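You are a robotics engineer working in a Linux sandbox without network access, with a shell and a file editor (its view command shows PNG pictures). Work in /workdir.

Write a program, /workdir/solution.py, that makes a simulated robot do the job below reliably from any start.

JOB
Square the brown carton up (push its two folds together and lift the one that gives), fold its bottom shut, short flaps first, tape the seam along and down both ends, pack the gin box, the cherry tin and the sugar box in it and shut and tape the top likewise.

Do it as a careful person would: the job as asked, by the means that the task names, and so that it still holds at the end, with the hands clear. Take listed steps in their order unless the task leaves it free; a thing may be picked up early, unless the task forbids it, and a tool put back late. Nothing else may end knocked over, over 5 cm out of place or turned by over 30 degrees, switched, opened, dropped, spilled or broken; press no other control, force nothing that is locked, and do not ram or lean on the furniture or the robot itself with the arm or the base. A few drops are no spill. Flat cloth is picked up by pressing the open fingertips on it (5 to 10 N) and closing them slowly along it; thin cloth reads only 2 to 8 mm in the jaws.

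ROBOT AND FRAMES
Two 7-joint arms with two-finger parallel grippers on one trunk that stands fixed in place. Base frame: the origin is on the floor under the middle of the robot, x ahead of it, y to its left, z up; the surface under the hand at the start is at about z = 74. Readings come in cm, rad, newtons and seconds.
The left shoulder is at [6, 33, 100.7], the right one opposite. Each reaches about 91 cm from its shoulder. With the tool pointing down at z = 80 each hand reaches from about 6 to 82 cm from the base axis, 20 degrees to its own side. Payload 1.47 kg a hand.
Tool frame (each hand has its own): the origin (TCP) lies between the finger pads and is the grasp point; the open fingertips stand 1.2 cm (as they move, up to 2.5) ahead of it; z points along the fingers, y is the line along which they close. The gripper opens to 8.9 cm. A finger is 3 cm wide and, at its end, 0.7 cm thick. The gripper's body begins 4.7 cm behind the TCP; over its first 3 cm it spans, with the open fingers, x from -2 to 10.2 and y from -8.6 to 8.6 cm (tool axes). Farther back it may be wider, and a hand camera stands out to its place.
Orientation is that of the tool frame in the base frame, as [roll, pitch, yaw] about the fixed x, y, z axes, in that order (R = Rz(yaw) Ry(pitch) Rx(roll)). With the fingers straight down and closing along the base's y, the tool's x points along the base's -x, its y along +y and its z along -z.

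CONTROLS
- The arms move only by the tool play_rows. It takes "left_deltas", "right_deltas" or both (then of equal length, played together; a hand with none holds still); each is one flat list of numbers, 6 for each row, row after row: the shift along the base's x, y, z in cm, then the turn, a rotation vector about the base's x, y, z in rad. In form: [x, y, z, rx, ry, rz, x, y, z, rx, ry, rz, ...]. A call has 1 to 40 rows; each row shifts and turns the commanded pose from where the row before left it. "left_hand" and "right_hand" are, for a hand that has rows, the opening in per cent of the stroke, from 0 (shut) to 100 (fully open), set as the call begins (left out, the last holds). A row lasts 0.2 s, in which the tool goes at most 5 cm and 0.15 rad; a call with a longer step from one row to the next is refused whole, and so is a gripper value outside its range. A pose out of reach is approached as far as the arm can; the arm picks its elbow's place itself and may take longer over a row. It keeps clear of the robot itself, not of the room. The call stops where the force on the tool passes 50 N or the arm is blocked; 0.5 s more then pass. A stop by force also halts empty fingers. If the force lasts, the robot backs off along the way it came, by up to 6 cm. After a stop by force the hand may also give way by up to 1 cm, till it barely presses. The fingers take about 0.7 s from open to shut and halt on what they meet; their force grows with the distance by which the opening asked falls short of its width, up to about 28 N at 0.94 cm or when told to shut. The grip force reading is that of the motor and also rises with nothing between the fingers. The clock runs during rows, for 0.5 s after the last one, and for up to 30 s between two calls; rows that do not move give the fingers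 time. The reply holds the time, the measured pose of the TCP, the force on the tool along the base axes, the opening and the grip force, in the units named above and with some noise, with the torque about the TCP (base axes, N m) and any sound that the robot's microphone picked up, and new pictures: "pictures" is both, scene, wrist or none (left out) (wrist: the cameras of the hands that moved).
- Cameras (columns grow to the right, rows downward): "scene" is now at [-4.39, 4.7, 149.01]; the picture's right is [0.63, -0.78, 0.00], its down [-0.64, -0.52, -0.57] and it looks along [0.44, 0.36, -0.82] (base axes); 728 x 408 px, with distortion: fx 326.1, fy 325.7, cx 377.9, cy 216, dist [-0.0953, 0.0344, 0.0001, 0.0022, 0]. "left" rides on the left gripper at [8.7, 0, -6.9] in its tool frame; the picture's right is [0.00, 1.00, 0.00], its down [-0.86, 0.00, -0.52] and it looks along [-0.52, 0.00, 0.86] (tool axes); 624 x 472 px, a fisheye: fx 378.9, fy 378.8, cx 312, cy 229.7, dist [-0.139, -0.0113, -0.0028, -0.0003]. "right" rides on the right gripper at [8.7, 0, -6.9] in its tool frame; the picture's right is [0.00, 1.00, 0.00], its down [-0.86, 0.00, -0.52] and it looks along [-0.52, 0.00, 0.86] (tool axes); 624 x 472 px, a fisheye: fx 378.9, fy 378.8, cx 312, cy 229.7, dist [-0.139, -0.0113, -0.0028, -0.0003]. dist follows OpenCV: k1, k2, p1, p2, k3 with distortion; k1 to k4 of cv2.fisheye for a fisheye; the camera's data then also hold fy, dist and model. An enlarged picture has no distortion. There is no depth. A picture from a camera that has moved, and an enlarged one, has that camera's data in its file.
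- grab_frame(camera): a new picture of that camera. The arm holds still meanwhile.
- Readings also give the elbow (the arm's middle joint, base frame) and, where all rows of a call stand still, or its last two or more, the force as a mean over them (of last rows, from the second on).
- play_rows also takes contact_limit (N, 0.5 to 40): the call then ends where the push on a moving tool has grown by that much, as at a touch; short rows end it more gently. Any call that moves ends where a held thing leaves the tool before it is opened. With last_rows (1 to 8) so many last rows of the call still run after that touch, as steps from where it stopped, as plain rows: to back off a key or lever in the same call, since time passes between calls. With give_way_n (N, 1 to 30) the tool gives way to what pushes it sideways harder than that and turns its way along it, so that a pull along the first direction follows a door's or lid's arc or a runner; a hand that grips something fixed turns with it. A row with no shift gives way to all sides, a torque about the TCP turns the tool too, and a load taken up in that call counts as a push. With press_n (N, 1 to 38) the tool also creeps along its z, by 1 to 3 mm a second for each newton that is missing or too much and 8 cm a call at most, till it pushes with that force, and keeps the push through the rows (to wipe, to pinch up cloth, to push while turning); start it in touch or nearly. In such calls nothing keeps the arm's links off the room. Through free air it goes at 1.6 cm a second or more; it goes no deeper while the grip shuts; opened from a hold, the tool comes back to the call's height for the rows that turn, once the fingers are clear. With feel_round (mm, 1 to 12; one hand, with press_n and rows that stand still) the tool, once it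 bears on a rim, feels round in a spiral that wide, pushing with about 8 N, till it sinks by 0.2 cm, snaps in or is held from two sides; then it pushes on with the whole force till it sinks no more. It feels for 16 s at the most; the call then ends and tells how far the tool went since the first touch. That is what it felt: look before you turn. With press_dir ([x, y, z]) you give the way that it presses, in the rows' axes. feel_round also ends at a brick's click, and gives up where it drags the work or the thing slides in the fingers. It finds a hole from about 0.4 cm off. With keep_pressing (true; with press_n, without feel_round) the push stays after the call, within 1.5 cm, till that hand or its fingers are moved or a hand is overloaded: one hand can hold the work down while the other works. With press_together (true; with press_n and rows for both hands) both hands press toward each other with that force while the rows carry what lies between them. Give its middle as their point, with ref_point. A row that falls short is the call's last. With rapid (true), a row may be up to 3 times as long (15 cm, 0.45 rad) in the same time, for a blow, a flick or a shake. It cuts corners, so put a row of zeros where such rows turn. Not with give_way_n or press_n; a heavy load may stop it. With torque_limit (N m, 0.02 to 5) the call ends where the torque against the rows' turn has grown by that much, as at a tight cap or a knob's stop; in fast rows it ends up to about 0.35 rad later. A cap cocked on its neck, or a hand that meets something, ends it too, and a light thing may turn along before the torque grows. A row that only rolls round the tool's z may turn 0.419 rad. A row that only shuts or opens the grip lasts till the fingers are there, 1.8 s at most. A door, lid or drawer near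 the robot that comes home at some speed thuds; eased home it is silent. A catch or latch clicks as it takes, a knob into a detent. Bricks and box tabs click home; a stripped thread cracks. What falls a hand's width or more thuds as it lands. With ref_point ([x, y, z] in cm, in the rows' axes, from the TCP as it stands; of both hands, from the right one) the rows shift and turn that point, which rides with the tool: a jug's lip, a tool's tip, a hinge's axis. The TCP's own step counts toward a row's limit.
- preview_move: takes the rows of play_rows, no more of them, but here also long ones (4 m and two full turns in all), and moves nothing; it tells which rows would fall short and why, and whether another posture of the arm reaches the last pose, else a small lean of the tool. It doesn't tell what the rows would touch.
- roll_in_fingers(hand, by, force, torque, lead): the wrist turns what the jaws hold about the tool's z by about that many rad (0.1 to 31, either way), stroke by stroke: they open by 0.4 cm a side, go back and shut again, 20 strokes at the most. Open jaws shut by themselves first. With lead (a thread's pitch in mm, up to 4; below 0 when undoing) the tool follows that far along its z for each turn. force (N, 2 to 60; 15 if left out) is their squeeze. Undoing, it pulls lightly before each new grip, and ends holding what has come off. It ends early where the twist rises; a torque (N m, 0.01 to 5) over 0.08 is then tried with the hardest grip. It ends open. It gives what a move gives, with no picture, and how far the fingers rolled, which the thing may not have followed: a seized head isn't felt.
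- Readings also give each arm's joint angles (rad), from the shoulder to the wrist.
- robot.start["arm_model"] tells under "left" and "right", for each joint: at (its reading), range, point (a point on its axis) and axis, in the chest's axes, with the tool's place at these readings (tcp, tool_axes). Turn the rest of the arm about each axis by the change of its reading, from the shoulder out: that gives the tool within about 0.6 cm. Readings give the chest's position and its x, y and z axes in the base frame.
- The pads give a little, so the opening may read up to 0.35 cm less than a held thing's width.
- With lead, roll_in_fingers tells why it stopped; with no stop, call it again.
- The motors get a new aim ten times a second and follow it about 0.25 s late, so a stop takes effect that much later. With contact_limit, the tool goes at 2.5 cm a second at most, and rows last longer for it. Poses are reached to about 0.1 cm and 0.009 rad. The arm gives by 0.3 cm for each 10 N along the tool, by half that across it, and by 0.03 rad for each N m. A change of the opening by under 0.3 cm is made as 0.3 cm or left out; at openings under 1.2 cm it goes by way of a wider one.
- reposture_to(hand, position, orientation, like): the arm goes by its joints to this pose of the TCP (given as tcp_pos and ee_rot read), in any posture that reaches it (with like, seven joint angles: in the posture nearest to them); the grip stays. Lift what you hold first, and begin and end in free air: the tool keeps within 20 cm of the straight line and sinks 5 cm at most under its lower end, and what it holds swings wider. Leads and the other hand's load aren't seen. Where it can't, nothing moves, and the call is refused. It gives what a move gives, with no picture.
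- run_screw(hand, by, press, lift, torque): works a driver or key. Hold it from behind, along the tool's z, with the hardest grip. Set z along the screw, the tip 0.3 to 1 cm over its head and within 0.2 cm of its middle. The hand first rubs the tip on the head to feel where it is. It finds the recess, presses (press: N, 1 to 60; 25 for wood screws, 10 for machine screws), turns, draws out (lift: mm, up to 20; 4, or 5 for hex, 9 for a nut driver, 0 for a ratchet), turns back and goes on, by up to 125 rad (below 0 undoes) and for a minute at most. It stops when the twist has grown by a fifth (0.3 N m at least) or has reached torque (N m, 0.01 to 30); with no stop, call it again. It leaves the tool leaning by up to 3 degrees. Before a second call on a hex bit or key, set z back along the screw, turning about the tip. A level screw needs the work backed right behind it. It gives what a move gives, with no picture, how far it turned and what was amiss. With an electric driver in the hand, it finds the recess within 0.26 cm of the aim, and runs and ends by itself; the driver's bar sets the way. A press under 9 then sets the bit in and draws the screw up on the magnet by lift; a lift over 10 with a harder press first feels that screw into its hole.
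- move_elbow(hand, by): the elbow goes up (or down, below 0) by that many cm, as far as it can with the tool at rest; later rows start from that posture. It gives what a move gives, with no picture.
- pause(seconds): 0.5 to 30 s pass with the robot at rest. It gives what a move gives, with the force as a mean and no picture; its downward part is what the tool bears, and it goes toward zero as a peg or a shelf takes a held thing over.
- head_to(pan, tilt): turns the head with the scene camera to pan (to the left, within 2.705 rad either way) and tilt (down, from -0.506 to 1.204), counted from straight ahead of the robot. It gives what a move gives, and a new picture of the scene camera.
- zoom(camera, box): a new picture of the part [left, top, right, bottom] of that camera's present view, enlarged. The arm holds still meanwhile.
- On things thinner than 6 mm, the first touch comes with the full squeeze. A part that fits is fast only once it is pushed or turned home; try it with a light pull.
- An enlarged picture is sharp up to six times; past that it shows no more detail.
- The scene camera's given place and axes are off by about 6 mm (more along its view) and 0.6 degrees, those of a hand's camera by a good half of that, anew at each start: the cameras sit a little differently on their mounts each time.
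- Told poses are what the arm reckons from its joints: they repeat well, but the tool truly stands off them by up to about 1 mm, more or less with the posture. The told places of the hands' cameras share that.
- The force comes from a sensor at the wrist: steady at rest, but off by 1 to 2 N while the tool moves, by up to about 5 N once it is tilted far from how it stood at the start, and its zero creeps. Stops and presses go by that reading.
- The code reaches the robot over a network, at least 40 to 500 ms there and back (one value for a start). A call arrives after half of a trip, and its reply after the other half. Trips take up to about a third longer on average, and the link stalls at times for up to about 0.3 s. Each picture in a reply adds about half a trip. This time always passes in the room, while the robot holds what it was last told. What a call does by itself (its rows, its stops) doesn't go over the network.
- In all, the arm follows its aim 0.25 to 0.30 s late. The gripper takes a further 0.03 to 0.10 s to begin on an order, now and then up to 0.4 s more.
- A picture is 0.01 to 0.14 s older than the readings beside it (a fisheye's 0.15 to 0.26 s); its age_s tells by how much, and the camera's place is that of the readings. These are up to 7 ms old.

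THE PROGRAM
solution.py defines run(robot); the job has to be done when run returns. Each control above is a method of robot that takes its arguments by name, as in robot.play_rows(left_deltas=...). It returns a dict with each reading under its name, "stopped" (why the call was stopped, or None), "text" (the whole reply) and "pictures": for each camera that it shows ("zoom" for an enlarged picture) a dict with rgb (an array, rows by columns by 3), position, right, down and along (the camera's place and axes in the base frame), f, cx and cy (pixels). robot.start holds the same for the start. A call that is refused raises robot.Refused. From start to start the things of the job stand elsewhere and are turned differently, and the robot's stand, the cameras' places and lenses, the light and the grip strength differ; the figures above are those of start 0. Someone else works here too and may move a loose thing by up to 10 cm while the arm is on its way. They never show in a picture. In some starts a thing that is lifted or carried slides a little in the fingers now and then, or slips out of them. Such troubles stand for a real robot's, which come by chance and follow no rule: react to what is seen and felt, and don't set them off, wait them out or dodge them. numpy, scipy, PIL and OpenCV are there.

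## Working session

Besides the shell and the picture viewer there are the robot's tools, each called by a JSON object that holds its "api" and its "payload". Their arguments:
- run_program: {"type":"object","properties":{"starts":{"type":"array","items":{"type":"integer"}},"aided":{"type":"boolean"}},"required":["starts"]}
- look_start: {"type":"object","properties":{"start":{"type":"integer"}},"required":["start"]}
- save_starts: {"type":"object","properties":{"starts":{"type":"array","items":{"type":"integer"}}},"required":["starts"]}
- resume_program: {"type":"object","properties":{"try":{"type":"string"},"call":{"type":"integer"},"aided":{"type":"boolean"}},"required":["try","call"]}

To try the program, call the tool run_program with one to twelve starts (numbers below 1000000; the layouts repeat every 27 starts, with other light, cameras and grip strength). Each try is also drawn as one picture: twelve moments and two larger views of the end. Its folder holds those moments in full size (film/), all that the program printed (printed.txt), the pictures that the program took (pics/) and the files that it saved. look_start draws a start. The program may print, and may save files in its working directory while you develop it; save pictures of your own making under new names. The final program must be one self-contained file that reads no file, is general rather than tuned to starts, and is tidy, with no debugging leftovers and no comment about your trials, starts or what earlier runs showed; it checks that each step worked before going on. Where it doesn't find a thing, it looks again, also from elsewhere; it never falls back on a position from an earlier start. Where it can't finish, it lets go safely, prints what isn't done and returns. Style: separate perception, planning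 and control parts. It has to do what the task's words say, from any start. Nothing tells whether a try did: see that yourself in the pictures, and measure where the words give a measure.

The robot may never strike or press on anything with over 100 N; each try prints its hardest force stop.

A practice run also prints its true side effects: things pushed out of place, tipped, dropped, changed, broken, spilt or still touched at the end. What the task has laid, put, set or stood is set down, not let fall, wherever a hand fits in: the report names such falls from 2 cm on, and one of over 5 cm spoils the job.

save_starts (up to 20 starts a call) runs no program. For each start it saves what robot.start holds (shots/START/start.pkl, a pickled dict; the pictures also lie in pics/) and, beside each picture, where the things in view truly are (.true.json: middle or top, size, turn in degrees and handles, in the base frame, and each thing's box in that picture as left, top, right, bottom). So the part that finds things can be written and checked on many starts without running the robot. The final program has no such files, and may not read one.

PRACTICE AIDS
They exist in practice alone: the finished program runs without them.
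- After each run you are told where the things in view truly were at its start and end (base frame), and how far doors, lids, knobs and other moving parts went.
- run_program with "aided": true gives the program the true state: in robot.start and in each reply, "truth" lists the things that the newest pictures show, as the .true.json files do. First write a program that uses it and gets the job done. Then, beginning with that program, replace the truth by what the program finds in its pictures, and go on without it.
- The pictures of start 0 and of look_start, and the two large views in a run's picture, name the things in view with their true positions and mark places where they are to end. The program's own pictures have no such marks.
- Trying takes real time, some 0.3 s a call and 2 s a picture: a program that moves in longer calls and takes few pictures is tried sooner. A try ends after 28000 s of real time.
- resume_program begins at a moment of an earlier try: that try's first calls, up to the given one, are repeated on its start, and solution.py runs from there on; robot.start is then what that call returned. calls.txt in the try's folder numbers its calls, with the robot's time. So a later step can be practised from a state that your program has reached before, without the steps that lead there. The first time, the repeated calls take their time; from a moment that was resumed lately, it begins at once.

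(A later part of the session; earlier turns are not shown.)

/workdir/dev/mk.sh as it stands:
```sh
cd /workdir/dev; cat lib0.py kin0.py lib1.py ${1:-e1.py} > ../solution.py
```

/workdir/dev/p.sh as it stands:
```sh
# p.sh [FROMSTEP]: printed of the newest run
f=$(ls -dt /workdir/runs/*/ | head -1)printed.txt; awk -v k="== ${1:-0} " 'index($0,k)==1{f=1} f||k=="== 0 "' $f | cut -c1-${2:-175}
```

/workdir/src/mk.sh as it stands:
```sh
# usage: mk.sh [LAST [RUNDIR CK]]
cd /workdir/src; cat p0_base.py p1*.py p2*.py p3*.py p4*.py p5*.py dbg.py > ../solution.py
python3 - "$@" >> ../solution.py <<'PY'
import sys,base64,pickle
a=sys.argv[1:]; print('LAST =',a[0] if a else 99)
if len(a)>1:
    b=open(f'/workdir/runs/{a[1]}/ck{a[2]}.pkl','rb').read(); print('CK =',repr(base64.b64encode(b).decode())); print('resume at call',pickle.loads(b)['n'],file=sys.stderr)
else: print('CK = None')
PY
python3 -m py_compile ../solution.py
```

```bash
cd /workdir; cat src/p3_plan.py
```

```text
# ================================================================ planning: poses of the hands
# A plan is a dict of stages, in their order; a stage gives each hand that moves in it a list of poses.

STROKE = 8.9
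SIDES = {'left': 1, 'right': -1}
PARK = {'left': (np.array([23.0, 32.0, 116.0]), frame(-Z, heading(-15))),
        'right': (np.array([23.0, -33.0, 116.0]), frame(-Z, heading(15)))}
FOLD = 20.0    # from the flat carton's middle to each fold


def ways_of(plan):
    return {hand: [pose for stage in plan.values() for pose in stage.get(hand, ())]
            for hand in HANDS if any(hand in stage for stage in plan.values())}


def both(pose, values):
    """A stage in which each hand goes through pose(hand, value)."""
    return {hand: [pose(hand, value) for value in values] for hand in HANDS}


def ahead(width):
    """How far the fingertips stand ahead of the TCP."""
    return np.sqrt(30.25 - (width / 2 - 0.87) ** 2) - 3


def hand_points(pose, width):
    """Corners of the fingers, knuckles, body and camera."""
    knuckle = [np.interp(width, (0, 3.5, 6.3, 8.9), v) for v in ((5.1, 6.7, 7.8, 8.6), (-4, -4.7, -5.6, -6.8))]
    parts = [block((4.6, 10.2, 0), (0, 0, -4.7)), block((7.4, 8.4, 0), (0, 0, -15.5)),
             block((2.3, 3.4, 3.7), (-4.65, 0, -10.15)), block((3.3, 3.6, 3.2), (8.95, 0, -8.1))]
    for side in (1, -1):
        parts += [block((breadth, 1.3, 3), (0, side * (width / 2 + 0.65), ahead(width) - 2.4)) for breadth in (1, 3)]
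        parts += [block((3, 0.6, 0), (0, side * (width / 2 + 0.3), ahead(width))),
                  block((1.4, 0, 0), (0, side * knuckle[0], knuckle[1]))]
    return pose[0] + np.vstack(parts) @ pose[1].T


def pointing(spot, hand, lean, pitch):
    """Where the fingers point: down, pitched forward, with the hand leaning out to its own side."""
    return (spot.along * sin(pitch) - Z * cos(pitch)) * cos(lean) - spot.across * SIDES[hand] * sin(lean)


def outward(spot, hand, lean, pitch):
    return frame(pointing(spot, hand, lean, pitch), spot.across * SIDES[hand])


def touch(point, tool, width=0.0, x=0.0, y=0.0):
    """The pose that has the fingertips' place (x, y) at the point."""
    return point - tool @ (x, y, ahead(width)), tool


def stand(point, tool, width=0.0, y=0.0):
    """The pose that has the fingertips' lower edge at the point's height."""
    return touch(point + Z * 1.5 * abs(tool[2, 0]), tool, width, y=y)


def raised(pose, rise, top):
    """The pose raised by up to rise, toward having the fingers at the height top, and drawn in if it is far out."""
    by = np.clip(top - hand_points(pose, 4)[:, 2].min(), 0, rise)
    return shifted(pose, (Z - X * np.interp(pose[0][0], (48, 58), (0, 0.4))) * by)


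def plan_swing(arm, pose, now, way, room, obstacles):
    """From where and to where the arm swings to get to the way, and in which posture: straight there
    if that is clear of the obstacles, else higher up. Also gives the least room that this leaves."""
    top, options = TABLE + max(bulk.top for bulk in obstacles) + 6, []
    for rise in (0, 8, 16):
        start, end = raised(pose, rise, top), raised(way[0], rise, top)
        on_rise, q = arm.follow(now[None], [pose, start], room)
        on_way, on_swing, posture = arm.best_posture([end] + way, room, q[0], obstacles)
        lost = max(0.0, min(arm.margin(now[None], room)[0], 1) - on_rise[0])
        options.append((min(on_way + 1, on_swing - lost), start, end, posture))
        if options[-1][0] > min(2.0, on_way):
            break
    return max(options, key=lambda option: option[0])


def look_pose(things, room, bearing_of_camera):
    x, y, _ = np.mean([spot.world(SHAPES[name].points.mean(0)) for name, spot in things.items()], 0)
    return np.array([np.clip(x, 35, 55), min(y, room.left - 16), TABLE + 29]), frame(-Z, heading(bearing_of_camera))


def plan_slide(spot, target, pitch):
    """Both hands press on the flat carton and slide it to the target."""
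    def pose(hand, at, height):
        return stand(at.world((-2, 14 * SIDES[hand], height)), frame(pointing(at, hand, 8, pitch), at.along))
    return dict(over=both(lambda hand, _: pose(hand, spot, 14), [0]),
                down=both(lambda hand, _: pose(hand, spot, 1.6), [0]),
                slide=both(lambda hand, share: pose(hand, spot.toward(target, share), 1.0), (0.25, 0.5, 0.75, 1)),
                up=both(lambda hand, _: pose(hand, target, 14), [0]))


def plan_square(spot, pitch):
    """The hands push the folds together and the right one lifts its fold. It then bends the walls on
    to their stop, from where they spring back to square."""
    def left(angle, inward=0.0, height=0.0):
        lean = max(10, angle - 54)
        tool = frame(pointing(spot, 'left', lean, 0), spot.along)
        return touch(spot.world((0, FOLD - shift(angle) - inward, 0.05 + 1.2 * sin(lean) + height)), tool, y=0.6)

    def shift(angle):
        return PUSHED * (1 - cos(min(angle, 80)))

    def right(angle, inward=0.0, height=0.0):
        lean = np.interp(angle, (50, 80), (1, -12))
        tool = frame(pointing(spot, 'right', lean, 0), spot.along) @ turn(Y, pitch * min(angle / 100, 1))
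        corner = (0, -4 - shift(angle) - 16 * cos(angle) + inward, 0.7 + 16 * sin(angle) + height)
        return touch(spot.world(corner) + tool[:, 2] * 0.85, tool, y=-0.6)

    def stage(angles, inward, height):
        return dict(left=[left(a, inward(a)) for a in angles], right=[right(a, inward(a), height(a)) for a in angles])

    return dict(over=dict(left=[left(2, -1.2, 13)], right=[right(2, -1.2, 13)]),
                down=dict(left=[left(2, -1.2, 2), left(2, -1.2)], right=[right(2, -1.2, 2), right(2, -1.2)]),
                push=stage([2], lambda a: 1.6, lambda a: 0),
                lift=stage((6, 12, 20, 30, 40), lambda a: np.interp(a, (12, 30), (1.6, 0.8)), lambda a: 0),
                rise=stage((50, 60, 70, 80), lambda a: cos(a), lambda a: (40 - a) / 100),
                leave=dict(left=[left(80, -2, 1), left(80, -5, 16)]),
                bend=dict(right=[right(a, 0, -0.5) for a in (85, 90, 100, 110, 120, 128, 136)]),
                back=dict(right=[right(a, -1, 1.2) for a in (125, 112, 100, 90)] + [right(80, -4, 7)]))


PUSHED = 11.0


def squared_spot(spot):
    return Spot(*spot.world((0, FOLD + 1 - PUSHED * (1 - cos(80)) - 12, 0))[:2], spot.yaw)


def plan_tip(shape, spot, target, pitch):
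    """Both hands clamp the carton from the sides, tip it a quarter turn forward and set it down at the target."""
    def pose(hand, share, gap_to_wall, lift=0.0):
        at = spot.toward(target, share)
        points = (shape.points - Z * shape.height) @ turn(Y, 90 * share).T
        point = at.world((0, SIDES[hand] * (shape.half[1] + SKIN + gap_to_wall), lift - points[:, 2].min()))
        return touch(point, outward(at, hand, 24, pitch - 90 * share), CLAMP, x=-1.5)
    return dict(over=both(lambda hand, _: pose(hand, 0, 4, 12), [0]),
                down=both(lambda hand, _: pose(hand, 0, 1.5), [0]),
                clamp=both(lambda hand, _: pose(hand, 0, -0.6), [0]),
                turn=both(lambda hand, share: pose(hand, share, -0.6, 1.5), np.linspace(0, 1, 10)),
                lower=both(lambda hand, _: pose(hand, 1, -0.6, 0.05), [0]),
                release=both(lambda hand, _: pose(hand, 1, 1.0, 0.05), [0]),
                up=both(lambda hand, _: pose(hand, 1, 5, 7), [0]))


CLAMP = 5.0


def on_flap(shape, spot, hand, angle, radius, lift):
    """A point of the flap on the hand's side, with the flap bent inward by the angle; lift is out of its outer face."""
    out = spot.across * SIDES[hand]
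    hinge = shape.middle(spot) + out * shape.half[1] + Z * (SHORT_HINGE if shape.half[1] == LONG else LONG_HINGE)
    return hinge + (Z * cos(angle) - out * sin(angle)) * radius + (Z * sin(angle) + out * cos(angle)) * lift


def flap_stages(pose, angles, back):
    """The hands bend their flaps through the angles, let them spring back along their arc and leave."""
    return dict(over=both(lambda hand, a: shifted(pose(hand, a), Z * 5), angles[:1]), down=both(pose, angles[:1]),
                bend=both(pose, angles[1:]), back=both(pose, back),
                up=both(lambda hand, a: shifted(pose(hand, a), Z * 6), back[-1:]))


def plan_short_flaps(shape, spot, pitch, deepest):
    def pose(hand, angle):
        point = on_flap(shape, spot, hand, angle, 6, 0.2) - spot.along * pitch / 10
        return touch(point, outward(spot, hand, 8.5, pitch), x=-1.1)
    return flap_stages(pose, (-25, 0, 20, 40, 60, 75, 90, deepest - 10, deepest), (deepest - 12, 85, 65))


def plan_long_flaps(shape, spot, pitch, angles, back):
    def pose(hand, angle):
        tool = outward(spot, hand, 28, pitch)
        if angle < 62:
            return touch(on_flap(shape, spot, hand, angle, 7, SKIN), tool, x=-1.45)
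        return touch(on_flap(shape, spot, hand, angle, 4.1, SKIN), tool, x=1.45)
    return flap_stages(pose, angles, back)


def plan_pin(shape, spot):
    """The open left hand spans the gap between the short flaps and holds both down."""
    def stage(*heights):
        return dict(left=[touch(shape.middle(spot) + spot.across * 3.5 + Z * (SHORT_HINGE + height),
                                outward(spot, 'left', 12, 0), STROKE, x=1.45) for height in heights])
    return dict(over=stage(12), near=stage(3), down=stage(-0.6), up=stage(12))


def plan_long_flap(shape, spot, hand, pitch, sink=0.0):
    """One hand takes a long flap round by its edge. It bears down on it, by sink, so that the carton cannot slide."""
    def pose(angle, height=0.0):
        tool = outward(spot, hand, np.interp(angle, (0, 62), (10, 28)), pitch)
        radius, place = (FLAP, 0) if angle < 62 else (6.5, 1.45)
        point = on_flap(shape, spot, hand, angle, radius, SKIN) - spot.along * 7
        return touch(point + Z * (height - sink * np.interp(angle, (15, 60), (1, 0))), tool, x=place)
    return dict(over={hand: [pose(0, 4)]}, down={hand: [pose(0, 0.2)]},
                bend={hand: [pose(angle) for angle in (10, 20, 30, 40, 50, 60, 75, 91)]},
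                back={hand: [pose(75), pose(60, 0.3), pose(45, 0.8)]}, up={hand: [pose(45, 6)]})


def plan_turn(after, spot, target, pitch):
    """The right hand pinches the near flap and turns the carton a quarter round, to the target."""
    start = Spot(spot.x, spot.y, spot.yaw - 90)

    def pose(share, lift):
        at = start.toward(target, share)
        return touch(on_flap(after, at, 'right', 0, FLAP - 2.4, 0) + Z * lift, frame(pointing(at, 'right', 0, pitch), at.along))
    return dict(over=dict(right=[pose(0, 6)]), down=dict(right=[pose(0, 0)]),
                turn=dict(right=[pose(share, 0.5) for share in np.linspace(0, 1, 9)] + [pose(1, 0)]),
                up=dict(right=[pose(1, 6)]))


def plan_hold(shape, spot, pitch):
    """The left hand holds both long flaps down at the near end; later, the carton beside the seam."""
    top = shape.height + LONG_HINGE + SKIN

    def seam(height, width):
        return stand(spot.world((-9.7, 0, top + height)), frame(pointing(spot, 'left', 0, pitch), spot.along), width)

    def side(height):
        return stand(spot.world((-1, 6.2, top + height)), frame(pointing(spot, 'left', 27, pitch / 2), spot.along), y=-0.6)
    return dict(over=dict(left=[seam(9, 6)]), down=dict(left=[seam(5.5, 6), seam(2, 6)]), shut=dict(left=[seam(0, 4)]),
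                lift=dict(left=[seam(3, 4)]), aside=dict(left=[side(3), side(0.6)]), up=dict(left=[side(8)]))


GRASP, GRASP_AXES = np.array([4.4, 0, -0.2]), frame((1, 0, -1), (1, 0, 1))    # the hand, from the gun's handle
ROLLER, ROLLER_RADIUS = np.array([23.6, -3.3, 0.3]), 1.25


def gun_axes(spot, lean):
    """The gun nose down over the seam, with its handle leaning toward the robot."""
    nose = spot.along * sin(lean) - Z * cos(lean)
    return np.column_stack([nose, np.cross(nose, spot.across), -spot.across])


def gun_give(axes):
    """How far the roller gives way (cm) for each newton on it."""
    return axes @ np.diag([0.03, 0.22, 0.22]) @ axes.T


def gun_pose(roller, axes):
    """The hand's pose that has the roller at its place; a leaning gun sags under its own weight."""
    sag = -0.7 * axes[2, 1] * axes[:, 1]
    return roller - sag + axes @ (GRASP - ROLLER), axes @ GRASP_AXES


def seam_track(shape, spot):
    """The roller's way up the far wall, along the seam and down the near wall: point, normal, lean and force."""
    end, top = LONG + SKIN, shape.height + LONG_HINGE + SKIN

    def mark(along, depth, slope, lean, force):
        return spot.world((along, 0, top - depth)), spot.along * cos(slope) + Z * sin(slope), lean, force
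    return dict(start=[mark(end, 5.5, 0, 7, 4.3), mark(end, 3, 0, 7, 4.3), mark(end, 0.4, 0, 7, 4.3),
                       mark(end - 0.15, 0.15, 30, 8, 4.5), mark(end - 0.15, 0.1, 60, 10, 5),
                       mark(end - 0.4, 0, 90, 12, 7), mark(9.5, 0, 90, 12, 8), mark(6.5, 0, 90, 12, 8)],
                along=[mark(3, 0, 90, 20, 6), mark(-2, 0, 90, 32, 5.5), mark(-7, 0, 90, 44, 5), mark(1 - end, 0, 90, 50, 5)],
                finish=[mark(-end, 0, 115, 50, 4.5), mark(-end, 0, 150, 50, 4.5), mark(-end, 0.6, 180, 50, 4.3),
                        mark(-end, 2, 180, 50, 4.3), mark(-end, 4, 180, 50, 4.3), mark(-end, 5.8, 180, 50, 4.3)],
                cut=[mark(-end, 5.5, 180, lean, 3) for lean in (45, 42, 40, 38, 36, 34, 32)])


def plan_gun(gun, shape, spot, room):
    """The right hand takes the tape gun up, carries it along the seam and brings it back."""
    def lying(height):
        return gun.world(GRASP + Z * (2.9 + height)), np.column_stack([gun.along, gun.across, Z]) @ GRASP_AXES

    def roller(mark, off=0.0, by=np.zeros(3)):
        point, normal, lean, _ = mark
        return gun_pose(point + normal * (ROLLER_RADIUS + off) + by, gun_axes(spot, lean))

    track = seam_track(shape, spot)
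    first, last = track['start'][0], track['cut'][2]
    aside = spot.across * -15
    drawn = shifted(lying(22), X * min(0, room.back - 24 - lying(0)[0][0]))
    return dict(over=dict(right=[lying(10)]), down=dict(right=[lying(1.5)]),
                ready=dict(right=[lying(3), lying(10), drawn, roller(first, -4, aside + Z * 11)]),
                enter=dict(right=[roller(first, 2, Z * 10), roller(first, 1.5, Z * 5), roller(first, 1.0)]),
                tape=dict(right=[roller(mark) for mark in track['start'][2::3] + track['along'][::3] + [last]]),
                leave=dict(right=[roller(last, 2.5), roller(last, 2.5, Z * 12), roller(last, -10, aside + Z * 12)]),
                home=dict(right=[drawn, lying(10), lying(2.5)]))


def tape_targets(room, obstacles):
    """Places for taping, the likeliest first: far from the robot the seam has to point at the right shoulder's side."""
    x = max(room.front + 11.5, min(50, room.back - 23))
    y, yaw = np.interp(x, (42, 54, 62), (10, 4, -4)), (51 - x) * 1.2
    targets = [Spot(x, y + dy, yaw + swing) for dy in (0, -3, 3, -6, 6, 9) for swing in (0, -8, 8)]
    return [t for t in targets if clearance(t.world(footprint(LONG, SHORT)), obstacles) > 3] or targets


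def footprint(along, across):
    return np.array([(x, y, 0.5) for x in np.linspace(-along, along, 14) for y in np.linspace(-across, across, 21)])


def flat_target(spot, room, obstacles):
    """Where the flat carton has to lie for the hands to have room at its folds."""
    rim = footprint(13.1, FOLD)
    origin = Spot(0, 0, 0)
    down = plan_square(origin, 0)['down']
    hands = origin.local(np.vstack([hand_points(down['left'][1], 0), hand_points(down['right'][1], 0)]))
    room_now = min(clearance(spot.world(rim), obstacles), 1.0)
    best_x = max(room.front + 8, min(48, room.back - 18))

    def worth(target):
        way = min(clearance(spot.toward(target, share).world(rim), obstacles) for share in (0.25, 0.5, 0.75, 1))
        return (min(clearance(target.world(hands), obstacles), 2) + 5 * min(way - room_now, 0)
                - 0.1 * max(abs(target.x - best_x) - 3, 0) - 0.03 * max(abs(target.yaw) - 8, 0)
                - 0.01 * target.distance(spot) - 0.2 * (target is not spot))

    return max([spot] + [Spot(x, spot.y + dy, spot.yaw * share) for x in np.linspace(spot.x, best_x, 4)
                         for dy in range(-8, 9) for share in (1, 0.6, 0.3, 0)], key=worth)


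# How each good is held: how far off its middle, and how far the hand leans toward its camera.
HOLDS = {'gin box': (-1.4, 0), 'cherry tin': (0, 22), 'sugar box': (1.5, 0)}
# Their places on the carton's floor (along, across, bearing of the camera), in the order of packing.
# The hand fits between the carton's walls only aslant, which sets this pattern.
SLOTS = {'gin box': (-0.9, 0.7, 228), 'cherry tin': (-7.75, 2.25, -36), 'sugar box': (6.6, -2.6, 135)}
FLOOR, CARRY = 0.72, 23.5    # heights over the table: the carton's floor, and the foot of a good on its way in


def hold_pose(name, spot, height=0.0):
    """The left hand round a good, with its camera toward the spot's x."""
    offset, lean = HOLDS[name]
    tool = frame(-Z * cos(lean) - spot.along * sin(lean), spot.along)
    return touch(spot.world((offset, 0, 1.6 + sin(lean) + height)) + tool[:, 2] * 0.7, tool, GOODS[name][1])


def grasps(name, spot, obstacles, needed):
    """The ways round in which the open hand has the needed room at a good, the handiest first."""
    length, width, _ = GOODS[name]
    yaws = range(-150, 180, 20) if length == width else (spot.yaw, spot.yaw + 180)
    spots = [Spot(spot.x, spot.y, wrap(yaw)) for yaw in sorted(yaws, key=lambda yaw: abs(wrap(yaw + 60)))]
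    return [s for s in spots if clearance(hand_points(hold_pose(name, s), width + 1.5), obstacles) > needed]


def plan_pick(name, grasp):
    high = hold_pose(name, Spot(min(grasp.x, 60), grasp.y - 2, grasp.yaw), CARRY)
    return dict(over=dict(left=[high, hold_pose(name, grasp, 9)]), near=dict(left=[hold_pose(name, grasp, 4.2)]),
                down=dict(left=[hold_pose(name, grasp)]), up=dict(left=[hold_pose(name, grasp, 9), high]))


def slot(name, spot, mirror):
    along, across, camera = SLOTS[name]
    flip = np.array([*mirror, 0])
    return Spot(*spot.world(flip * (along, across, 0))[:2], spot.yaw + bearing(flip * heading(camera)))


def plan_place(name, spot, mirror):
    def stage(height):
        return dict(left=[hold_pose(name, slot(name, spot, mirror), height)])
    return dict(over=stage(CARRY), near=stage(19.5), down=stage(FLOOR - 0.1), up=stage(CARRY))


def plan_drag(name, spot, target, pitch):
    """The left hand presses on a good and slides it to the target."""
    tool = frame(pointing(Spot(0, 0, 0), 'right', 10, pitch), X)

    def pose(share, height):
        return touch(spot.toward(target, share).foot + Z * (GOODS[name][2] + height), tool, x=-1.45, y=0.5)
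    shares = np.linspace(0, 1, 2 + int(spot.distance(target) / 6))[1:]
    return dict(over=dict(left=[shifted(pose(0, 20), X * min(0, 64 - spot.x)), pose(0, 8)]), down=dict(left=[pose(0, 0.4)]),
                slide=dict(left=[pose(share, 0) for share in shares]), up=dict(left=[pose(1, 8), pose(1, 20)]))


def drag_targets(name, spot, room, obstacles):
    """The places in easy reach to which a good can slide in a straight line, the nearest first."""
    length, width, _ = GOODS[name]
    rim = drum(width / 2, 0, Z) if length == width else footprint(length / 2, width / 2)
    needed = min(clearance(spot.world(rim), obstacles) - 0.1, 1.0)
    targets = [Spot(x, y, spot.yaw) for x in np.arange(room.front + 6, 68, 2.0) for y in room.left - np.arange(10, 30, 2.0)]
    for target in sorted(targets, key=spot.distance):
        way = np.vstack([spot.toward(target, share).world(rim) for share in np.linspace(0.1, 1, 10)])
        if spot.distance(target) > 3 and clearance(way, obstacles) > needed:
            yield target


def packing_targets(room, obstacles):
    """Places for packing, the likeliest first: near the robot and between the goods and the tape gun."""
    x = max(room.front + 10, min(46, room.back - 21))
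    targets = [Spot(x, room.left - 42 + dy, 0) for dy in (0, 3, -3, 6, -6, -9)]
    return [t for t in targets if clearance(t.world(footprint(LONG, SHORT)), obstacles) > 5] or targets
```

```bash
cd /workdir; cat src/p5_job.py
```

```text
# ================================================================ the job

class Job:
    def __init__(self, robot):
        self.hands, self.eyes = Hands(robot), Eyes(robot)
        self.things = {}                      # where the goods and the tape gun lie on the table
        self.shape, self.spot = FLAT, None    # the carton
        self.packed, self.mirror = [], None    # the goods in it, and which way round their pattern lies

    @property
    def room(self):
        return self.hands.room

    # ---- getting about

    def obstacles(self):
        """What an arm has to stay out of when it swings."""
        out = [Bulk(Spot(self.room.front + 45, 0, 0), (50, 200), 6)]
        if self.spot is not None:
            size = np.abs(self.shape.points).max(0)
            out.append(Bulk(self.spot, size[:2], size[2]))
        return out

    def swing(self, hand, way):
        self.hands.swing(hand, way, self.obstacles())

    def park(self, *hands):
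        for hand in hands or HANDS:
            if gap(self.hands.aim[hand], PARK[hand])[0] > 2:
                self.swing(hand, [PARK[hand]])

    def choose(self, plan, choices):
        """The first choice whose plan leaves the arms enough room, or else the one that leaves most."""
        margins = []
        for choice in choices:
            margins.append(self.hands.margin(ways_of(plan(choice))))
            if margins[-1] > 3:
                break
        log('choose', np.array(margins))
        return choices[int(np.argmax(margins))]

    def approach(self, plan, choices):
        """Brings the hands to the start of plan(choice), then makes sure that the carton is still there."""
        for _ in range(4):
            choice = self.choose(plan, choices)
            ways = ways_of(plan(choice))
            for hand in HANDS:
                if hand not in ways:
                    self.park(hand)
            for hand, way in ways.items():
                self.swing(hand, way)
            expected = self.spot
            self.find_carton()
            if self.spot.distance(expected) < 2.5 and abs(self.spot.yaw - expected.yaw) < 7:
                return plan(choice)
        raise Trouble('the carton does not stay in its place')

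    # ---- looking

    def look(self, shape, near, reach=11, swing=30):
        box = near.world(block(np.ptp(shape.points, axis=0) + (2 * reach, 2 * reach, 0), shape.points.mean(0)))
        return fit([self.eyes.head(box)], shape, near, reach, swing, self.hands.balls())

    def find_carton(self):
        spot, quality = self.look(self.shape, self.spot)
        if quality < 0.75:
            self.park()
            spot, quality = self.look(self.shape, self.spot, 20, 45)
        check(self, spot, quality)
        if quality < 0.6:
            raise Trouble('the carton is not in the state expected')
        self.spot = spot

    def find_all(self):
        """Finds the table, the flat carton, the goods and the tape gun with the head camera."""
        room = self.hands.room = find_room(self.eyes.head())
        view = self.eyes.head(block((66, 100, 6), (room.front + 23, room.left - 43, TABLE + 3)))
        deep = (room.front, room.front + 50)
        places = {name: (deep, (room.left - 32, room.left), 90) for name in GOODS}
        places[GUN] = (deep, (room.left - 88, room.left - 55), 45)
        for name, (xs, ys, swing) in places.items():
            self.things[name], quality = fit([view], SHAPES[name], search(view, SHAPES[name], xs, ys), 6, swing)
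            if quality < 0.55:
                raise Trouble(f'the {name} is not to be seen')
        near = search(view, FLAT, (room.front - 8, room.back), (room.left - 80, room.left - 10))
        self.spot = fit([view], FLAT, near, 6, 45)[0]
        return [('scene', view, name, spot.world(SHAPES[name].points.mean(0))) for name, spot in self.things.items()]

    def survey(self):
        """Finds everything, and sets the cameras right by seeing the same things from several sides."""
        self.park()
        self.eyes.aim_head()
        sightings = self.find_all()
        for hand, names in (('left', GOODS), ('right', [GUN])):
            things = {name: self.things[name] for name in names}
            for camera_side in (90, -90):
                self.swing(hand, [look_pose(things, self.room, camera_side)])
                self.hands.grip(hand, STROKE)
                view = self.eyes.wrist(hand)
                for name, near in things.items():
                    spot, quality = fit([view], SHAPES[name], near, 5, 10)
                    log('sight', hand, name, spot.x, spot.y, spot.yaw, quality)
                    if quality > 0.8:
                        sightings.append((hand, view, name, spot.world(SHAPES[name].points.mean(0))))
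            self.park(hand)
        self.eyes.fix = calibrate(sightings + self.find_all())
        self.find_all()
        check_all(self)

    # ---- making up the carton

    def slide_flat(self):
        target = flat_target(self.spot, self.room, bulks(self.things))
        log('flat', self.spot, target)
        if target is self.spot:
            return
        plan = self.approach(lambda pitch: plan_slide(self.spot, target, pitch), (0, 10, 20))
        self.hands.move(**plan['down'], grip=dict(left=0, right=0))
        self.hands.drag(plan['slide'], 6)
        self.hands.move(**plan['up'])
        self.spot = target

    def square(self):
        hands = self.hands
        plan = self.approach(lambda pitch: plan_square(self.spot, pitch), (0, 6, 12, 18))
        hands.move(**plan['down'], step=2, grip=dict(left=0, right=0))
        hands.move(**plan['push'], step=0.5)
        show(hands, 'push')
        for stage in ('lift', 'rise', 'leave', 'bend'):
            hands.move(**plan[stage], step=2.0 if stage == 'leave' else 1.0)
            show(hands, stage)
        hands.robot.pause(seconds=6)
        hands.move(**plan['back'], step=2)
        self.shape, self.spot = Carton(LYING, OPEN, OPEN), squared_spot(self.spot)

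    def tip(self, after, targets):
        """Tips the carton a quarter turn; after is its shape then."""
        hands = self.hands
        choices = [(target, pitch) for target in targets for pitch in (60, 70, 50, 78, 42)]
        chosen = []

        def plan_for(choice):
            chosen[:] = choice
            return plan_tip(self.shape, self.spot, *choice)
        plan = self.approach(plan_for, choices)
        hands.move(**plan['down'], grip=dict(left=CLAMP, right=CLAMP))
        show(hands, 'down')
        hands.move(**plan['clamp'], step=0.5)
        show(hands, 'clamp')
        hands.move(**plan['turn'], step=2, turn_step=0.1)
        show(hands, 'turn')
        hands.move(**plan['lower'], step=0.5)
        show(hands, 'lower')
        hands.move(**plan['release'], step=0.6)
        hands.move(**plan['up'])
        self.shape, self.spot = after, chosen[0]

    def stand_up(self):
        self.tip(Carton(CROSSWISE, OPEN, OPEN), [Spot(max(self.room.front + 9, 46), self.room.left - 46, 0)])

    def bend_flaps(self, plan_for, dwell, flaps):
        hands = self.hands
        plan = self.approach(plan_for, (0, 5, 10))
        hands.move(**plan['down'], grip=dict(left=0, right=0))
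        hands.move(**plan['bend'], step=0.9)
        show(hands, 'bent'); truth(hands)
        if dwell:
            hands.robot.pause(seconds=dwell)
        hands.move(**plan['back'], step=1.5)
        hands.move(**plan['up'])
        self.shape = Carton(self.shape.stance, flaps, self.shape.other_flaps)

    def fold_short_flaps(self):
        deepest, dwell = (112, 4) if self.packed else (130, 4)
        self.bend_flaps(lambda pitch: plan_short_flaps(self.shape, self.spot, pitch, deepest), dwell, (90, 0))

    def fold_long_flaps(self):
        self.bend_flaps(lambda pitch: plan_long_flaps(self.shape, self.spot, pitch, (-18, 0, 15, 30, 45, 61.9, 75, 90, 98),
                                                      (80, 61.9, 45, 30)), 0, (90, 49))

    def fold_long_flap(self, hand, pin):
        hands, pitches = self.hands, []

        def plan_for(pitch):
            pitches.append(pitch)
            plan = plan_long_flap(self.shape, self.spot, hand, pitch)
            return {**plan, 'pin': ways_of(plan_pin(self.shape, self.spot))} if pin else plan
        plan = self.approach(plan_for, (12, 20, 4))
        held = plan_pin(self.shape, self.spot)
        if pin:
            hands.move(**held['near'], grip=dict(left=STROKE))
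            hands.move(**held['down'], step=0.6)
            show(hands, 'pinned'); truth(hands)
        hands.move(**plan['down'], step=1.5, grip={hand: 0})
        gone = hands.press([hand], -Z, 11, 1.2)[hand]
        show(hands, f'bears {gone}')
        plan = plan_long_flap(self.shape, self.spot, hand, pitches[-1], gone - 0.2)
        for pose in plan['bend'][hand]:
            ok = hands.go(hand, pose, step=0.8, contact_limit=20)
            show(hands, 'arc')
            if not ok:
                raise Trouble('a long flap is jammed')
        truth(hands)
        hands.robot.pause(seconds=2)
        hands.move(**plan['back'], step=1.5)
        hands.move(**plan['up'])
        if pin:
            hands.move(**held['up'])
        truth(hands)

    def fold_top_long_flaps(self):
        self.fold_long_flap('right', True)
        self.fold_long_flap('left', False)
        self.shape = Carton(self.shape.stance, (90, 49), self.shape.other_flaps)

    def turn(self, stance, target):
        hands = self.hands
        after = Carton(stance, self.shape.flaps, self.shape.other_flaps)
        plan = self.approach(lambda pitch: plan_turn(after, self.spot, target, pitch), (0, 12, 24))
        hands.move(**plan['down'], grip=dict(right=4))
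        log('pinch', hands.grip('right', 0))
        hands.move(**plan['turn'], step=1.5, turn_step=0.1)
        show(hands, 'turned')
        hands.grip('right', 3)
        hands.move(**plan['up'])
        self.shape, self.spot = after, target

    def turn_for_taping(self):
        shut = Carton(LENGTHWISE, SHUT, self.shape.other_flaps)
        target = self.choose(lambda spot: {**plan_gun(self.things[GUN], shut, spot, self.room), 'hold': ways_of(plan_hold(shut, spot, 18))},
                             tape_targets(self.room, bulks(self.things)))
        self.turn(LENGTHWISE, target)

    # ---- taping

    def sight(self, hand, name):
        """Looks at a thing from the hand that hovers over it. True if it still lies where it was thought to."""
        expected = self.things[name]
        spot, quality = fit([self.eyes.wrist(hand)], SHAPES[name], expected, 3, 12)
        log('sight', name, expected, spot, quality)
        if quality < 0.75:
            self.park(hand)
            spot, quality = self.look(SHAPES[name], expected, 15, 90)
            if quality < 0.55:
                raise Trouble(f'the {name} is not to be seen')
            self.things[name] = spot
            return False
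        self.things[name] = spot
        return spot.distance(expected) < 1.5

    def gun_plan(self):
        return plan_gun(self.things[GUN], self.shape, self.spot, self.room)

    def take_gun(self):
        hands = self.hands
        for _ in range(4):
            self.swing('right', ways_of(self.gun_plan())['right'])
            hands.grip('right', 5.5)
            if self.sight('right', GUN):
                break
        plan = self.gun_plan()
        hands.move(**plan['down'], step=2)
        log('palm', hands.press(['right'], -Z, 4, 2.5), hands.grip('right', 0))
        hands.move(**plan['ready'], step=2.5, turn_step=0.1)
        show(hands, 'ready'); slip(hands)

    def roll(self, mark, zero, tries=8, gain=0.7):
        """Takes the roller to the mark and has it press there, learning how far off it is in the hand."""
        point, normal, lean, force = mark
        axes = gun_axes(self.spot, lean)
        give = gun_give(axes) @ normal
        for _ in range(tries):
            self.hands.go('right', gun_pose(point + normal * ROLLER_RADIUS + self.roller_error - give * force, axes),
                          step=0.8, turn_step=0.06)
            lack = force - (self.hands.force('right') - zero) @ normal
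            log('  roll', self.spot.local(point), lean, force, 'F', self.hands.force('right') - zero, 'err', self.roller_error, self.hands.heard); self.hands.heard = ''
            self.roller_error = self.roller_error - normal * gain * lack * (give @ normal)
            if -0.4 * force < lack < force - 3.6 or not gain:
                return
        raise Trouble('the roller does not bear on the carton')

    def tape(self):
        hands = self.hands
        for _ in range(1):
            pitch = self.choose(lambda pitch: plan_hold(self.shape, self.spot, pitch), (18, 26, 10))
            self.swing('left', ways_of(plan_hold(self.shape, self.spot, pitch))['left'])
            self.find_carton()
        hold, plan, track = plan_hold(self.shape, self.spot, pitch), self.gun_plan(), seam_track(self.shape, self.spot)
        hands.grip('left', 6)
        zero = hands.forces()
        hands.move(**hold['down'], step=0.8)
        hands.move(**hold['shut'], step=0.5, grip=dict(left=4))
        show(hands, 'shut')
        hands.press(['left'], -Z, 12, 1.0, zero)
        show(hands, 'held'); truth(hands)
        hands.move(**plan['enter'], step=2)
        zero, self.roller_error = hands.force('right'), np.zeros(3)
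        for mark in track['start']:
            self.roll(mark, zero)
        hands.move(**hold['lift'], step=1.0, grip=dict(left=4.6))
        hands.move(**hold['aside'], step=1.5, grip=dict(left=0))
        hands.press(['left'], -Z, 10, 1.5)
        show(hands, 'aside'); truth(hands); slip(hands)
        for mark in track['along'] + track['finish']:
            self.roll(mark, zero)
        slip(hands)
        for mark in track['cut']:
            self.roll(mark, zero, 1, 0)
            if 'snap' in hands.reply['text']:
                break
        hands.move(**plan['leave'], step=2)
        hands.move(**hold['up'])
        self.shape = Carton(LENGTHWISE, SHUT, self.shape.other_flaps)

    def return_gun(self):
        hands = self.hands
        plan = self.gun_plan()
        hands.move(**plan['home'], step=2.5, turn_step=0.1)
        slip(hands)
        log('down', hands.press(['right'], -Z, 4, 4))
        hands.grip('right', 5.5)
        hands.move(**plan['over'])
        self.sight('right', GUN)

    # ---- packing

    def tip_on_end(self):
        target = packing_targets(self.room, bulks(self.things))[0]
        self.tip(Carton(ON_END, OPEN, SHUT), [Spot(max(target.x, 48), target.y, 0)])

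    def tip_upright(self):
        self.tip(Carton(LENGTHWISE, OPEN, SHUT), packing_targets(self.room, bulks(self.things))[:1])

    def around(self, name):
        """All that stands round a good."""
        others = {other: spot for other, spot in self.things.items() if other != name}
        return bulks(others) + fixtures(self.room) + self.obstacles()[1:]

    def choose_grasp(self, name):
        for grasp in grasps(name, self.things[name], self.around(name), 0.4)[:6]:
            if self.hands.margin(ways_of(plan_pick(name, grasp))) > 1:
                return grasp

    def choose_drag(self, name):
        """Which good to slide where, for the hand to get at the named one."""
        spot, around = self.things[name], self.around(name)
        for target in drag_targets(name, spot, self.room, around):
            if grasps(name, target, around, 1.5):
                return name, target
        for other in sorted(set(self.things) - {name, GUN}, key=lambda other: spot.distance(self.things[other])):
            start = self.things[other]
            for target in drag_targets(other, start, self.room, self.around(other)):
                if target.distance(spot) > start.distance(spot) + 7:
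                    return other, target
        raise Trouble(f'there is no getting at the {name}')

    def drag(self, name, target):
        hands = self.hands
        pitch = self.choose(lambda pitch: plan_drag(name, self.things[name], target, pitch), (10, 22, 34, 44))
        plan = plan_drag(name, self.things[name], target, pitch)
        self.swing('left', ways_of(plan)['left'])
        hands.move(**plan['over'], grip=dict(left=STROKE))
        if self.sight('left', name):
            plan = plan_drag(name, self.things[name], target, pitch)
            hands.move(**plan['down'], step=1.5, grip=dict(left=0))
            hands.drag(plan['slide'], 6)
            self.things[name] = target
        hands.move(**plan['up'])

    def pick(self, name):
        hands, width = self.hands, GOODS[name][1]
        for _ in range(8):
            grasp = self.choose_grasp(name)
            log('grasp', name, grasp)
            if grasp is None:
                self.drag(*self.choose_drag(name))
                continue
            plan = plan_pick(name, grasp)
            self.swing('left', ways_of(plan)['left'])
            hands.move(**plan['over'], grip=dict(left=width + 1.5))
            if not self.sight('left', name):
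                continue
            seen = self.things[name]
            plan = plan_pick(name, Spot(seen.x, seen.y, grasp.yaw + wrap(seen.yaw - grasp.yaw, SHAPES[name].period)))
            hands.move(**plan['near'])
            if hands.move(**plan['down'], contact_limit=5) and abs(hands.grip('left', 0) - width) < 0.5:
                hands.move(**plan['up'])
                show(hands, 'picked')
                return
            hands.grip('left', width + 1.5)
            hands.move(**plan['up'])
        raise Trouble(f'the {name} could not be picked up')

    def place(self, name):
        hands = self.hands
        for _ in range(3):
            self.swing('left', ways_of(plan_place(name, self.spot, self.mirror))['left'])
            self.find_carton()
            plan = plan_place(name, self.spot, self.mirror)
            hands.move(**plan['near'])
            hands.move(**plan['down'], contact_limit=5)
            show(hands, 'down')
            if gap(hands.aim['left'], plan['down']['left'][0])[0] < 1.5:
                hands.grip('left', GOODS[name][1] + 0.6)
                hands.move(**plan['up'], step=2)
                self.eyes.wrist('left'); goods(self)
                return
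            hands.move(**plan['up'], step=2)
        raise Trouble(f'the {name} does not go into the carton')

    def pack(self, name):
        self.park('right')
        if self.mirror is None:
            margins = {mirror: min(self.hands.margin(ways_of(plan_place(name, self.spot, mirror))) for name in SLOTS)
                       for mirror in ((-1, 1), (-1, -1), (1, 1), (1, -1))}
            log(np.array(list(margins.values())))
            self.mirror = list(max(margins, key=margins.get))
        self.pick(name)
        self.place(name)
        del self.things[name]
        self.packed.append(name)

    def turn_crosswise(self):
        self.turn(CROSSWISE, Spot(max(self.room.front + 9, 46), self.room.left - 46, 0))


STEPS = ['survey', 'slide_flat', 'square', 'stand_up', 'fold_short_flaps', 'turn_for_taping', 'fold_long_flaps', 'take_gun', 'tape', 'find_carton', 'return_gun',
         'tip_on_end', 'tip_upright', 'pack("gin box")', 'pack("cherry tin")', 'pack("sugar box")', 'turn_crosswise', 'fold_short_flaps', 'turn_for_taping', 'fold_top_long_flaps',
         'take_gun', 'tape', 'return_gun', 'park', 'find_carton']
```

```bash
cd /workdir; ls src; sh src/mk.sh 99 047_start20 19; cat src/e.py
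```

```text
dbg.py
e.py
ex.sh
mk.sh
p0_base.py
p1_see.py
p2_arm.py
p3_plan.py
p4_control.py
p5_job.py
def run(robot):
    robot=Proxy(robot,0); h=Hands(robot); p0=h.aim['right']
    arc=lambda a,up=0: shifted(p0,np.array([0,-16*(cos(a)-cos(133)),16*(sin(a)-sin(133))+up]))
    def out():
        h.nudge('right',-Y*4+Z*4.3,step=1); h.nudge('right',-Y*13+Z*5,step=2); truth(h,'out')
    def back(last=133):
        h.go('right',shifted(arc(75),-Y*2),*[arc(a,0) for a in (75,82,90,100,110,120,127,last)],step=1.5); show(h); truth(h,'in')
    robot.pause(seconds=10); out(); back(); robot.pause(seconds=25); out(); back(136); out()resume at call 329
```

{"api": "resume_program", "payload": {"try": "runs/047_start20", "call": 329, "aided": true}}

```text
start 20: the program ran to its end; ended at 744 s after 98 calls; force stops 0; side effects: none; picture: runs/048_start20/film.png
truly, at the start (base frame, cm): brown carton middle [56.8, 16.0, 74.2], turned -90.0 degrees; gin box middle [68.8, 40.5, 75.7], turned -85.0 degrees; brown carton inside top [52.3, 16.0, 82.3], turned -90.0 degrees; cherry tin middle [59.5, 36.7, 76.0], turned -126.0 degrees; sugar box middle [41.7, 36.4, 75.7], turned 83.0 degrees; brown carton back wall middle [56.8, 0.0, 75.1], turned to 178.0 degrees (shut 90.0, open 0.0); brown carton back bottom flap middle [47.7, 0.0, 75.1], turned to 0.0 degrees (shut 90.0, open 0.0); brown carton back top flap middle [65.9, 0.0, 75.1], turned to 0.0 degrees (shut 90.0, open 0.0); red tape gun middle [61.7, -21.8, 76.9], turned -2.0 degrees; brown carton front bottom flap middle [47.7, 16.0, 74.2], turned to 0.0 degrees (shut 90.0, open 0.0); brown carton left wall middle [56.8, 20.0, 74.8], turned to 2.0 degrees (shut 90.0, open 0.0); brown carton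 left bottom flap middle [48.1, 20.0, 74.8], turned to 0.0 degrees (shut 90.0, open 0.0); brown carton front top flap middle [65.9, 16.0, 74.2], turned to 0.0 degrees (shut 90.0, open 0.0); brown carton left top flap middle [65.5, 20.0, 74.8], turned to 0.0 degrees (shut 90.0, open 0.0)
truly, at the end (base frame, cm): brown carton middle [49.8, 13.9, 79.2], turned 1.0 degrees; gin box middle [49.6, 4.9, 76.4], turned 135.0 degrees; brown carton inside top [50.0, 5.7, 74.8], turned 1.0 degrees; cherry tin middle [42.8, 2.9, 76.7], turned -17.0 degrees; sugar box middle [57.0, 8.5, 76.5], turned 46.0 degrees
truly, parts that move: brown carton back wall turns from 90 (shut) to 0 (open) degrees: 178 at the start, 91.3 to 178 on the way, 91.3 at the end; brown carton back bottom flap turns from 90 (shut) to 0 (open) degrees: 0 at the start, 0 to 90 on the way, 90 at the end; brown carton back top flap turns from 90 (shut) to 0 (open) degrees: 0 at the start, 0 to 90.3 on the way, 90.1 at the end; brown carton front bottom flap turns from 90 (shut) to 0 (open) degrees: 0 at the start, 0 to 90.1 on the way, 90 at the end; brown carton left wall turns from 90 (shut) to 0 (open) degrees: 2 at the start, 2 to 88.7 on the way, 88.7 at the end; brown carton left bottom flap turns from 90 (shut) to 0 (open) degrees: 0 at the start, 0 to 89.8 on the way, 89.7 at the end; brown carton front top flap turns from 90 (shut) to 0 (open) degrees: 0 at the start, 0 to 90.3 on the way, 90.2 at the end; brown carton left top flap turns from 90 (shut) to 0 (open) degrees: 0 at the start, 0 to 125.6 on the way, 90 at the end
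] w2.21
  #  bT=90 bW=91 fB=90 fT=90 lB=90 lT=90 lW=89 rB=90 rT=90 rW=89 | ([49.7, 13.9, 79.2], 1.0, 90)
  slip h [ 0.1   0.   -0.09] about v -0.4 about w -0.0
  roll [ 3.    0.   10.56] 20 6 F [ 1.  -0.4  7.5] err [-0.67 -0.02 -0.19] heard: rip
  roll [-2.    0.   10.56] 32 5.5 F [ 0.4 -0.9  4.8] err [-0.67 -0.02 -0.14] heard: rip, rip
  roll [-7.   -0.   10.56] 44 5 F [-0.3  0.2  6.6] err [-0.67 -0.02 -0.18] heard: rip
  roll [-11.38  -0.    10.56] 50 5 F [ 0.9 -0.3  4.8] err [-0.67 -0.02 -0.04] heard: rip
  roll [-12.38  -0.    10.56] 50 4.5 F [ 0.6 -0.5 -0.1] err [-0.67 -0.02 -0.06] 
  roll [-12.38  -0.    10.56] 50 4.5 F [ 0.5 -0.7 -0.1] err [-0.58 -0.02 -0.26] 
  roll [-12.38  -0.    10.56] 50 4.5 F [ 0.  -0.3  0.3] err [-0.49 -0.02 -0.45] 
  roll [-12.38  -0.    10.56] 50 4.5 F [-1.8 -0.7  2.6] err [-0.41 -0.01 -0.62] 
  roll [-12.38  -0.    10.56] 50 4.5 F [-2.9 -0.5  4.3] err [-0.38 -0.01 -0.68] 
  roll [-12.38  -0.    10.56] 50 4.5 F [-2.  -0.3  4.1] err [-0.4  -0.01 -0.65] 
  roll [-12.38  -0.     9.96] 50 4.3 F [-7.9 -1.1 13.6] err [-0.38 -0.01 -0.66] 
  roll [-12.38  -0.     9.96] 50 4.3 F [-5.8 -0.9 12.6] err [-0.66 -0.02 -0.66] 
  roll [-12.38  -0.     8.56] 50 4.3 F [ 0.6 -0.4 -0.1] err [-0.77 -0.03 -0.66] heard: rip
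  roll [-12.38  -0.     8.56] 50 4.3 F [-2.2 -1.   0.1] err [-0.4  -0.01 -0.66] 
  roll [-12.38  -0.     8.56] 50 4.3 F [-3.  -0.5 -0.6] err [-0.24 -0.01 -0.66] heard: rip
  roll [-12.38  -0.     8.56] 50 4.3 F [-4.  -0.8  0.1] err [-0.15 -0.01 -0.66] 
  roll [-12.38  -0.     6.56] 50 4.3 F [-4.3 -0.6  0.7] err [-0.13 -0.   -0.66] heard: rip
  roll [-12.38  -0.     4.76] 50 4.3 F [-4.4 -0.6  0.3] err [-0.13 -0.   -0.66] heard: snap, rip
  slip h [ 0.06  0.11 -0.22] about v 0.8 about w -1.0
  roll [-12.38  -0.     5.06] 45 3 F [-3.5 -1.   0.2] err [-0.14 -0.   -0.66] 
  roll [-12.38  -0.     5.06] 42 3 F [-5.1 -1.7  1.1] err [-0.14 -0.   -0.66] heard: snap
== done 21 tape call 404 sim 709.6 real 176
== 22 return_gun
  slip h [ 0.08 -0.   -0.05] about v -1.0 about w -0.5
down {'right': np.float64(2.2071428571428564)}
sight tape gun (52.7 -23.1 -1.5) (52.9 -23.5 -1.2) 0.95
== done 22 return_gun call 424 sim 735.9 real 39
== 23 park
swing left 5.51 [-0.48 -0.98  0.2   2.17  0.18  1.94 -0.57] rise 0.0 0.0
swing right 6.28 [ 0.03 -0.94 -0.01  2.18 -0.01  1.9  -0.24] rise 0.0 0.0
== done 23 park call 426 sim 743.0 real 6
== 24 find_carton
carton (50.4 6.0 2.0) -> (50.3 5.8 1.7) 0.96   
== done 24 find_carton call 427 sim 743.0 real 2
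```

```bash
cd /workdir; sh dev/p.sh 20 150 | head -50; ls runs/048_start20 runs/048_start20/film
```

```text
== 20 take_gun
swing right 7.02 [ 0.12  0.15  0.    2.29 -2.2   0.13  2.31] rise 0.0 0.0
sight tape gun (52.8 -23.1 -1.5) (52.7 -23.1 -1.5) 0.96
palm {'right': np.float64(1.596428571428571)} 2.21
ready t 625.5 | l [42.59, 9.79, 97.99] F[-0.6, 0.5, 0.0] w0.0 | r [61.68, -7.24, 109.47] F[-0.1, -1.4, -4.2] w2.21
  slip h [ 0.14  0.07 -0.08] about v -0.5 about w 0.0
== done 20 take_gun call 347 sim 625.5 real 36
== 21 tape
choose [6.38]
swing left 3.31 [ 0.73 -0.25  0.03  2.4  -0.31  0.8   1.02] rise 0.0 0.0
carton (50.3 6.6 3.6) -> (50.4 6.0 2.0) 0.96 err 0.39 0.26 z79.2 yaw 0.6 bT=48 bW=91 fB=90 fT=49 lB=90 lT=88 lW=89 rB=90 rT=88 rW=89 
shut t 635.1 | l [40.1, 5.47, 87.66] F[-1.6, 0.5, 8.4] w4.03 | r [61.7, -7.21, 109.47] F[0.4, -1.3, -4.2] w2.21
held t 641.2 | l [40.13, 5.46, 87.13] F[-2.9, 1.6, 12.1] w4.08 | r [61.7, -7.21, 109.47] F[0.4, -1.1, -4.4] w2.21
  #  bT=90 bW=91 fB=90 fT=90 lB=90 lT=90 lW=89 rB=90 rT=90 rW=89 | ([49.7, 13.9, 79.2], 1.0, 90)
  roll [12.38  0.    5.06] 7 4.3 F [2.8 0.  0.5] err [0. 0. 0.] 
  roll [12.38  0.    5.06] 7 4.3 F [3.4 0.  0. ] err [-0.23 -0.01  0.  ] 
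  roll [12.38  0.    5.06] 7 4.3 F [4.  0.1 0.4] err [-0.37 -0.01  0.  ] 
  roll [12.38  0.    7.56] 7 4.3 F [4.  0.2 0.4] err [-0.41 -0.01  0.  ] heard: rip
  roll [12.38  0.   10.16] 7 4.3 F [ 4.   0.  -0.1] err [-0.46 -0.02  0.  ] heard: rip
  roll [12.23  0.   10.41] 8 4.5 F [ 2.6 -0.1  2.6] err [-0.5  -0.02  0.  ] heard: rip
  roll [12.23  0.   10.41] 8 4.5 F [3.3 0.2 3.1] err [-0.61 -0.02 -0.06] 
  roll [12.23  0.   10.46] 10 5 F [ 3.  -0.2  2.6] err [-0.62 -0.02 -0.07] 
  roll [11.98  0.   10.56] 12 7 F [0.9 0.1 6.4] err [-0.67 -0.02 -0.15] 
  roll [ 9.5   0.   10.56] 12 8 F [0.9 0.  7. ] err [-0.67 -0.02 -0.17] heard: rip
  roll [ 6.5   0.   10.56] 12 8 F [ 1.4 -0.1  8.1] err [-0.67 -0.02 -0.2 ] heard: rip
aside t 671.6 | l [48.99, 12.68, 86.83] F[-4.7, 1.9, 9.4] w0.0 | r [55.22, 6.45, 105.1] F[1.2, -1.3, 3.6] w2.21
  #  bT=90 bW=91 fB=90 fT=90 lB=90 lT=90 lW=89 rB=90 rT=90 rW=89 | ([49.7, 13.9, 79.2], 1.0, 90)
  slip h [ 0.1   0.   -0.09] about v -0.4 about w -0.0
  roll [ 3.    0.   10.56] 20 6 F [ 1.  -0.4  7.5] err [-0.67 -0.02 -0.19] heard: rip
  roll [-2.    0.   10.56] 32 5.5 F [ 0.4 -0.9  4.8] err [-0.67 -0.02 -0.14] heard: rip, rip
  roll [-7.   -0.   10.56] 44 5 F [-0.3  0.2  6.6] err [-0.67 -0.02 -0.18] heard: rip
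  roll [-11.38  -0.    10.56] 50 5 F [ 0.9 -0.3  4.8] err [-0.67 -0.02 -0.04] heard: rip
  roll [-12.38  -0.    10.56] 50 4.5 F [ 0.6 -0.5 -0.1] err [-0.67 -0.02 -0.06] 
  roll [-12.38  -0.    10.56] 50 4.5 F [ 0.5 -0.7 -0.1] err [-0.58 -0.02 -0.26] 
  roll [-12.38  -0.    10.56] 50 4.5 F [ 0.  -0.3  0.3] err [-0.49 -0.02 -0.45] 
  roll [-12.38  -0.    10.56] 50 4.5 F [-1.8 -0.7  2.6] err [-0.41 -0.01 -0.62] 
  roll [-12.38  -0.    10.56] 50 4.5 F [-2.9 -0.5  4.3] err [-0.38 -0.01 -0.68] 
  roll [-12.38  -0.    10.56] 50 4.5 F [-2.  -0.3  4.1] err [-0.4  -0.01 -0.65] 
  roll [-12.38  -0.     9.96] 50 4.3 F [-7.9 -1.1 13.6] err [-0.38 -0.01 -0.66] 
  roll [-12.38  -0.     9.96] 50 4.3 F [-5.8 -0.9 12.6] err [-0.66 -0.02 -0.66] 
  roll [-12.38  -0.     8.56] 50 4.3 F [ 0.6 -0.4 -0.1] err [-0.77 -0.03 -0.66] heard: rip
  roll [-12.38  -0.     8.56] 50 4.3 F [-2.2 -1.   0.1] err [-0.4  -0.01 -0.66] 
  roll [-12.38  -0.     8.56] 50 4.3 F [-3.  -0.5 -0.6] err [-0.24 -0.01 -0.66] heard: rip
  roll [-12.38  -0.     8.56] 50 4.3 F [-4.  -0.8  0.1] err [-0.15 -0.01 -0.66] 
  roll [-12.38  -0.     6.56] 50 4.3 F [-4.3 -0.6  0.7] err [-0.13 -0.   -0.66] heard: rip
  roll [-12.38  -0.     4.76] 50 4.3 F [-4.4 -0.6  0.3] err [-0.13 -0.   -0.66] heard: snap, rip
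  slip h [ 0.06  0.11 -0.22] about v 0.8 about w -1.0
  roll [-12.38  -0.     5.06] 45 3 F [-3.5 -1.   0.2] err [-0.14 -0.   -0.66] 
  roll [-12.38  -0.     5.06] 42 3 F [-5.1 -1.7  1.1] err [-0.14 -0.   -0.66] heard: snap
== done 21 tape call 404 sim 709.6 real 176
runs/048_start20:
calls.txt
ck20.pkl
ck21.pkl
ck22.pkl
ck23.pkl
ck24.pkl
film
film.png
pics
printed.txt
solution.py

runs/048_start20/film:
00_485s.png
01_511s.png
02_538s.png
03_538s.png
04_568s.png
05_597s.png
06_631s.png
07_641s.png
08_672s.png
09_672s.png
10_708s.png
11_744s.png
```

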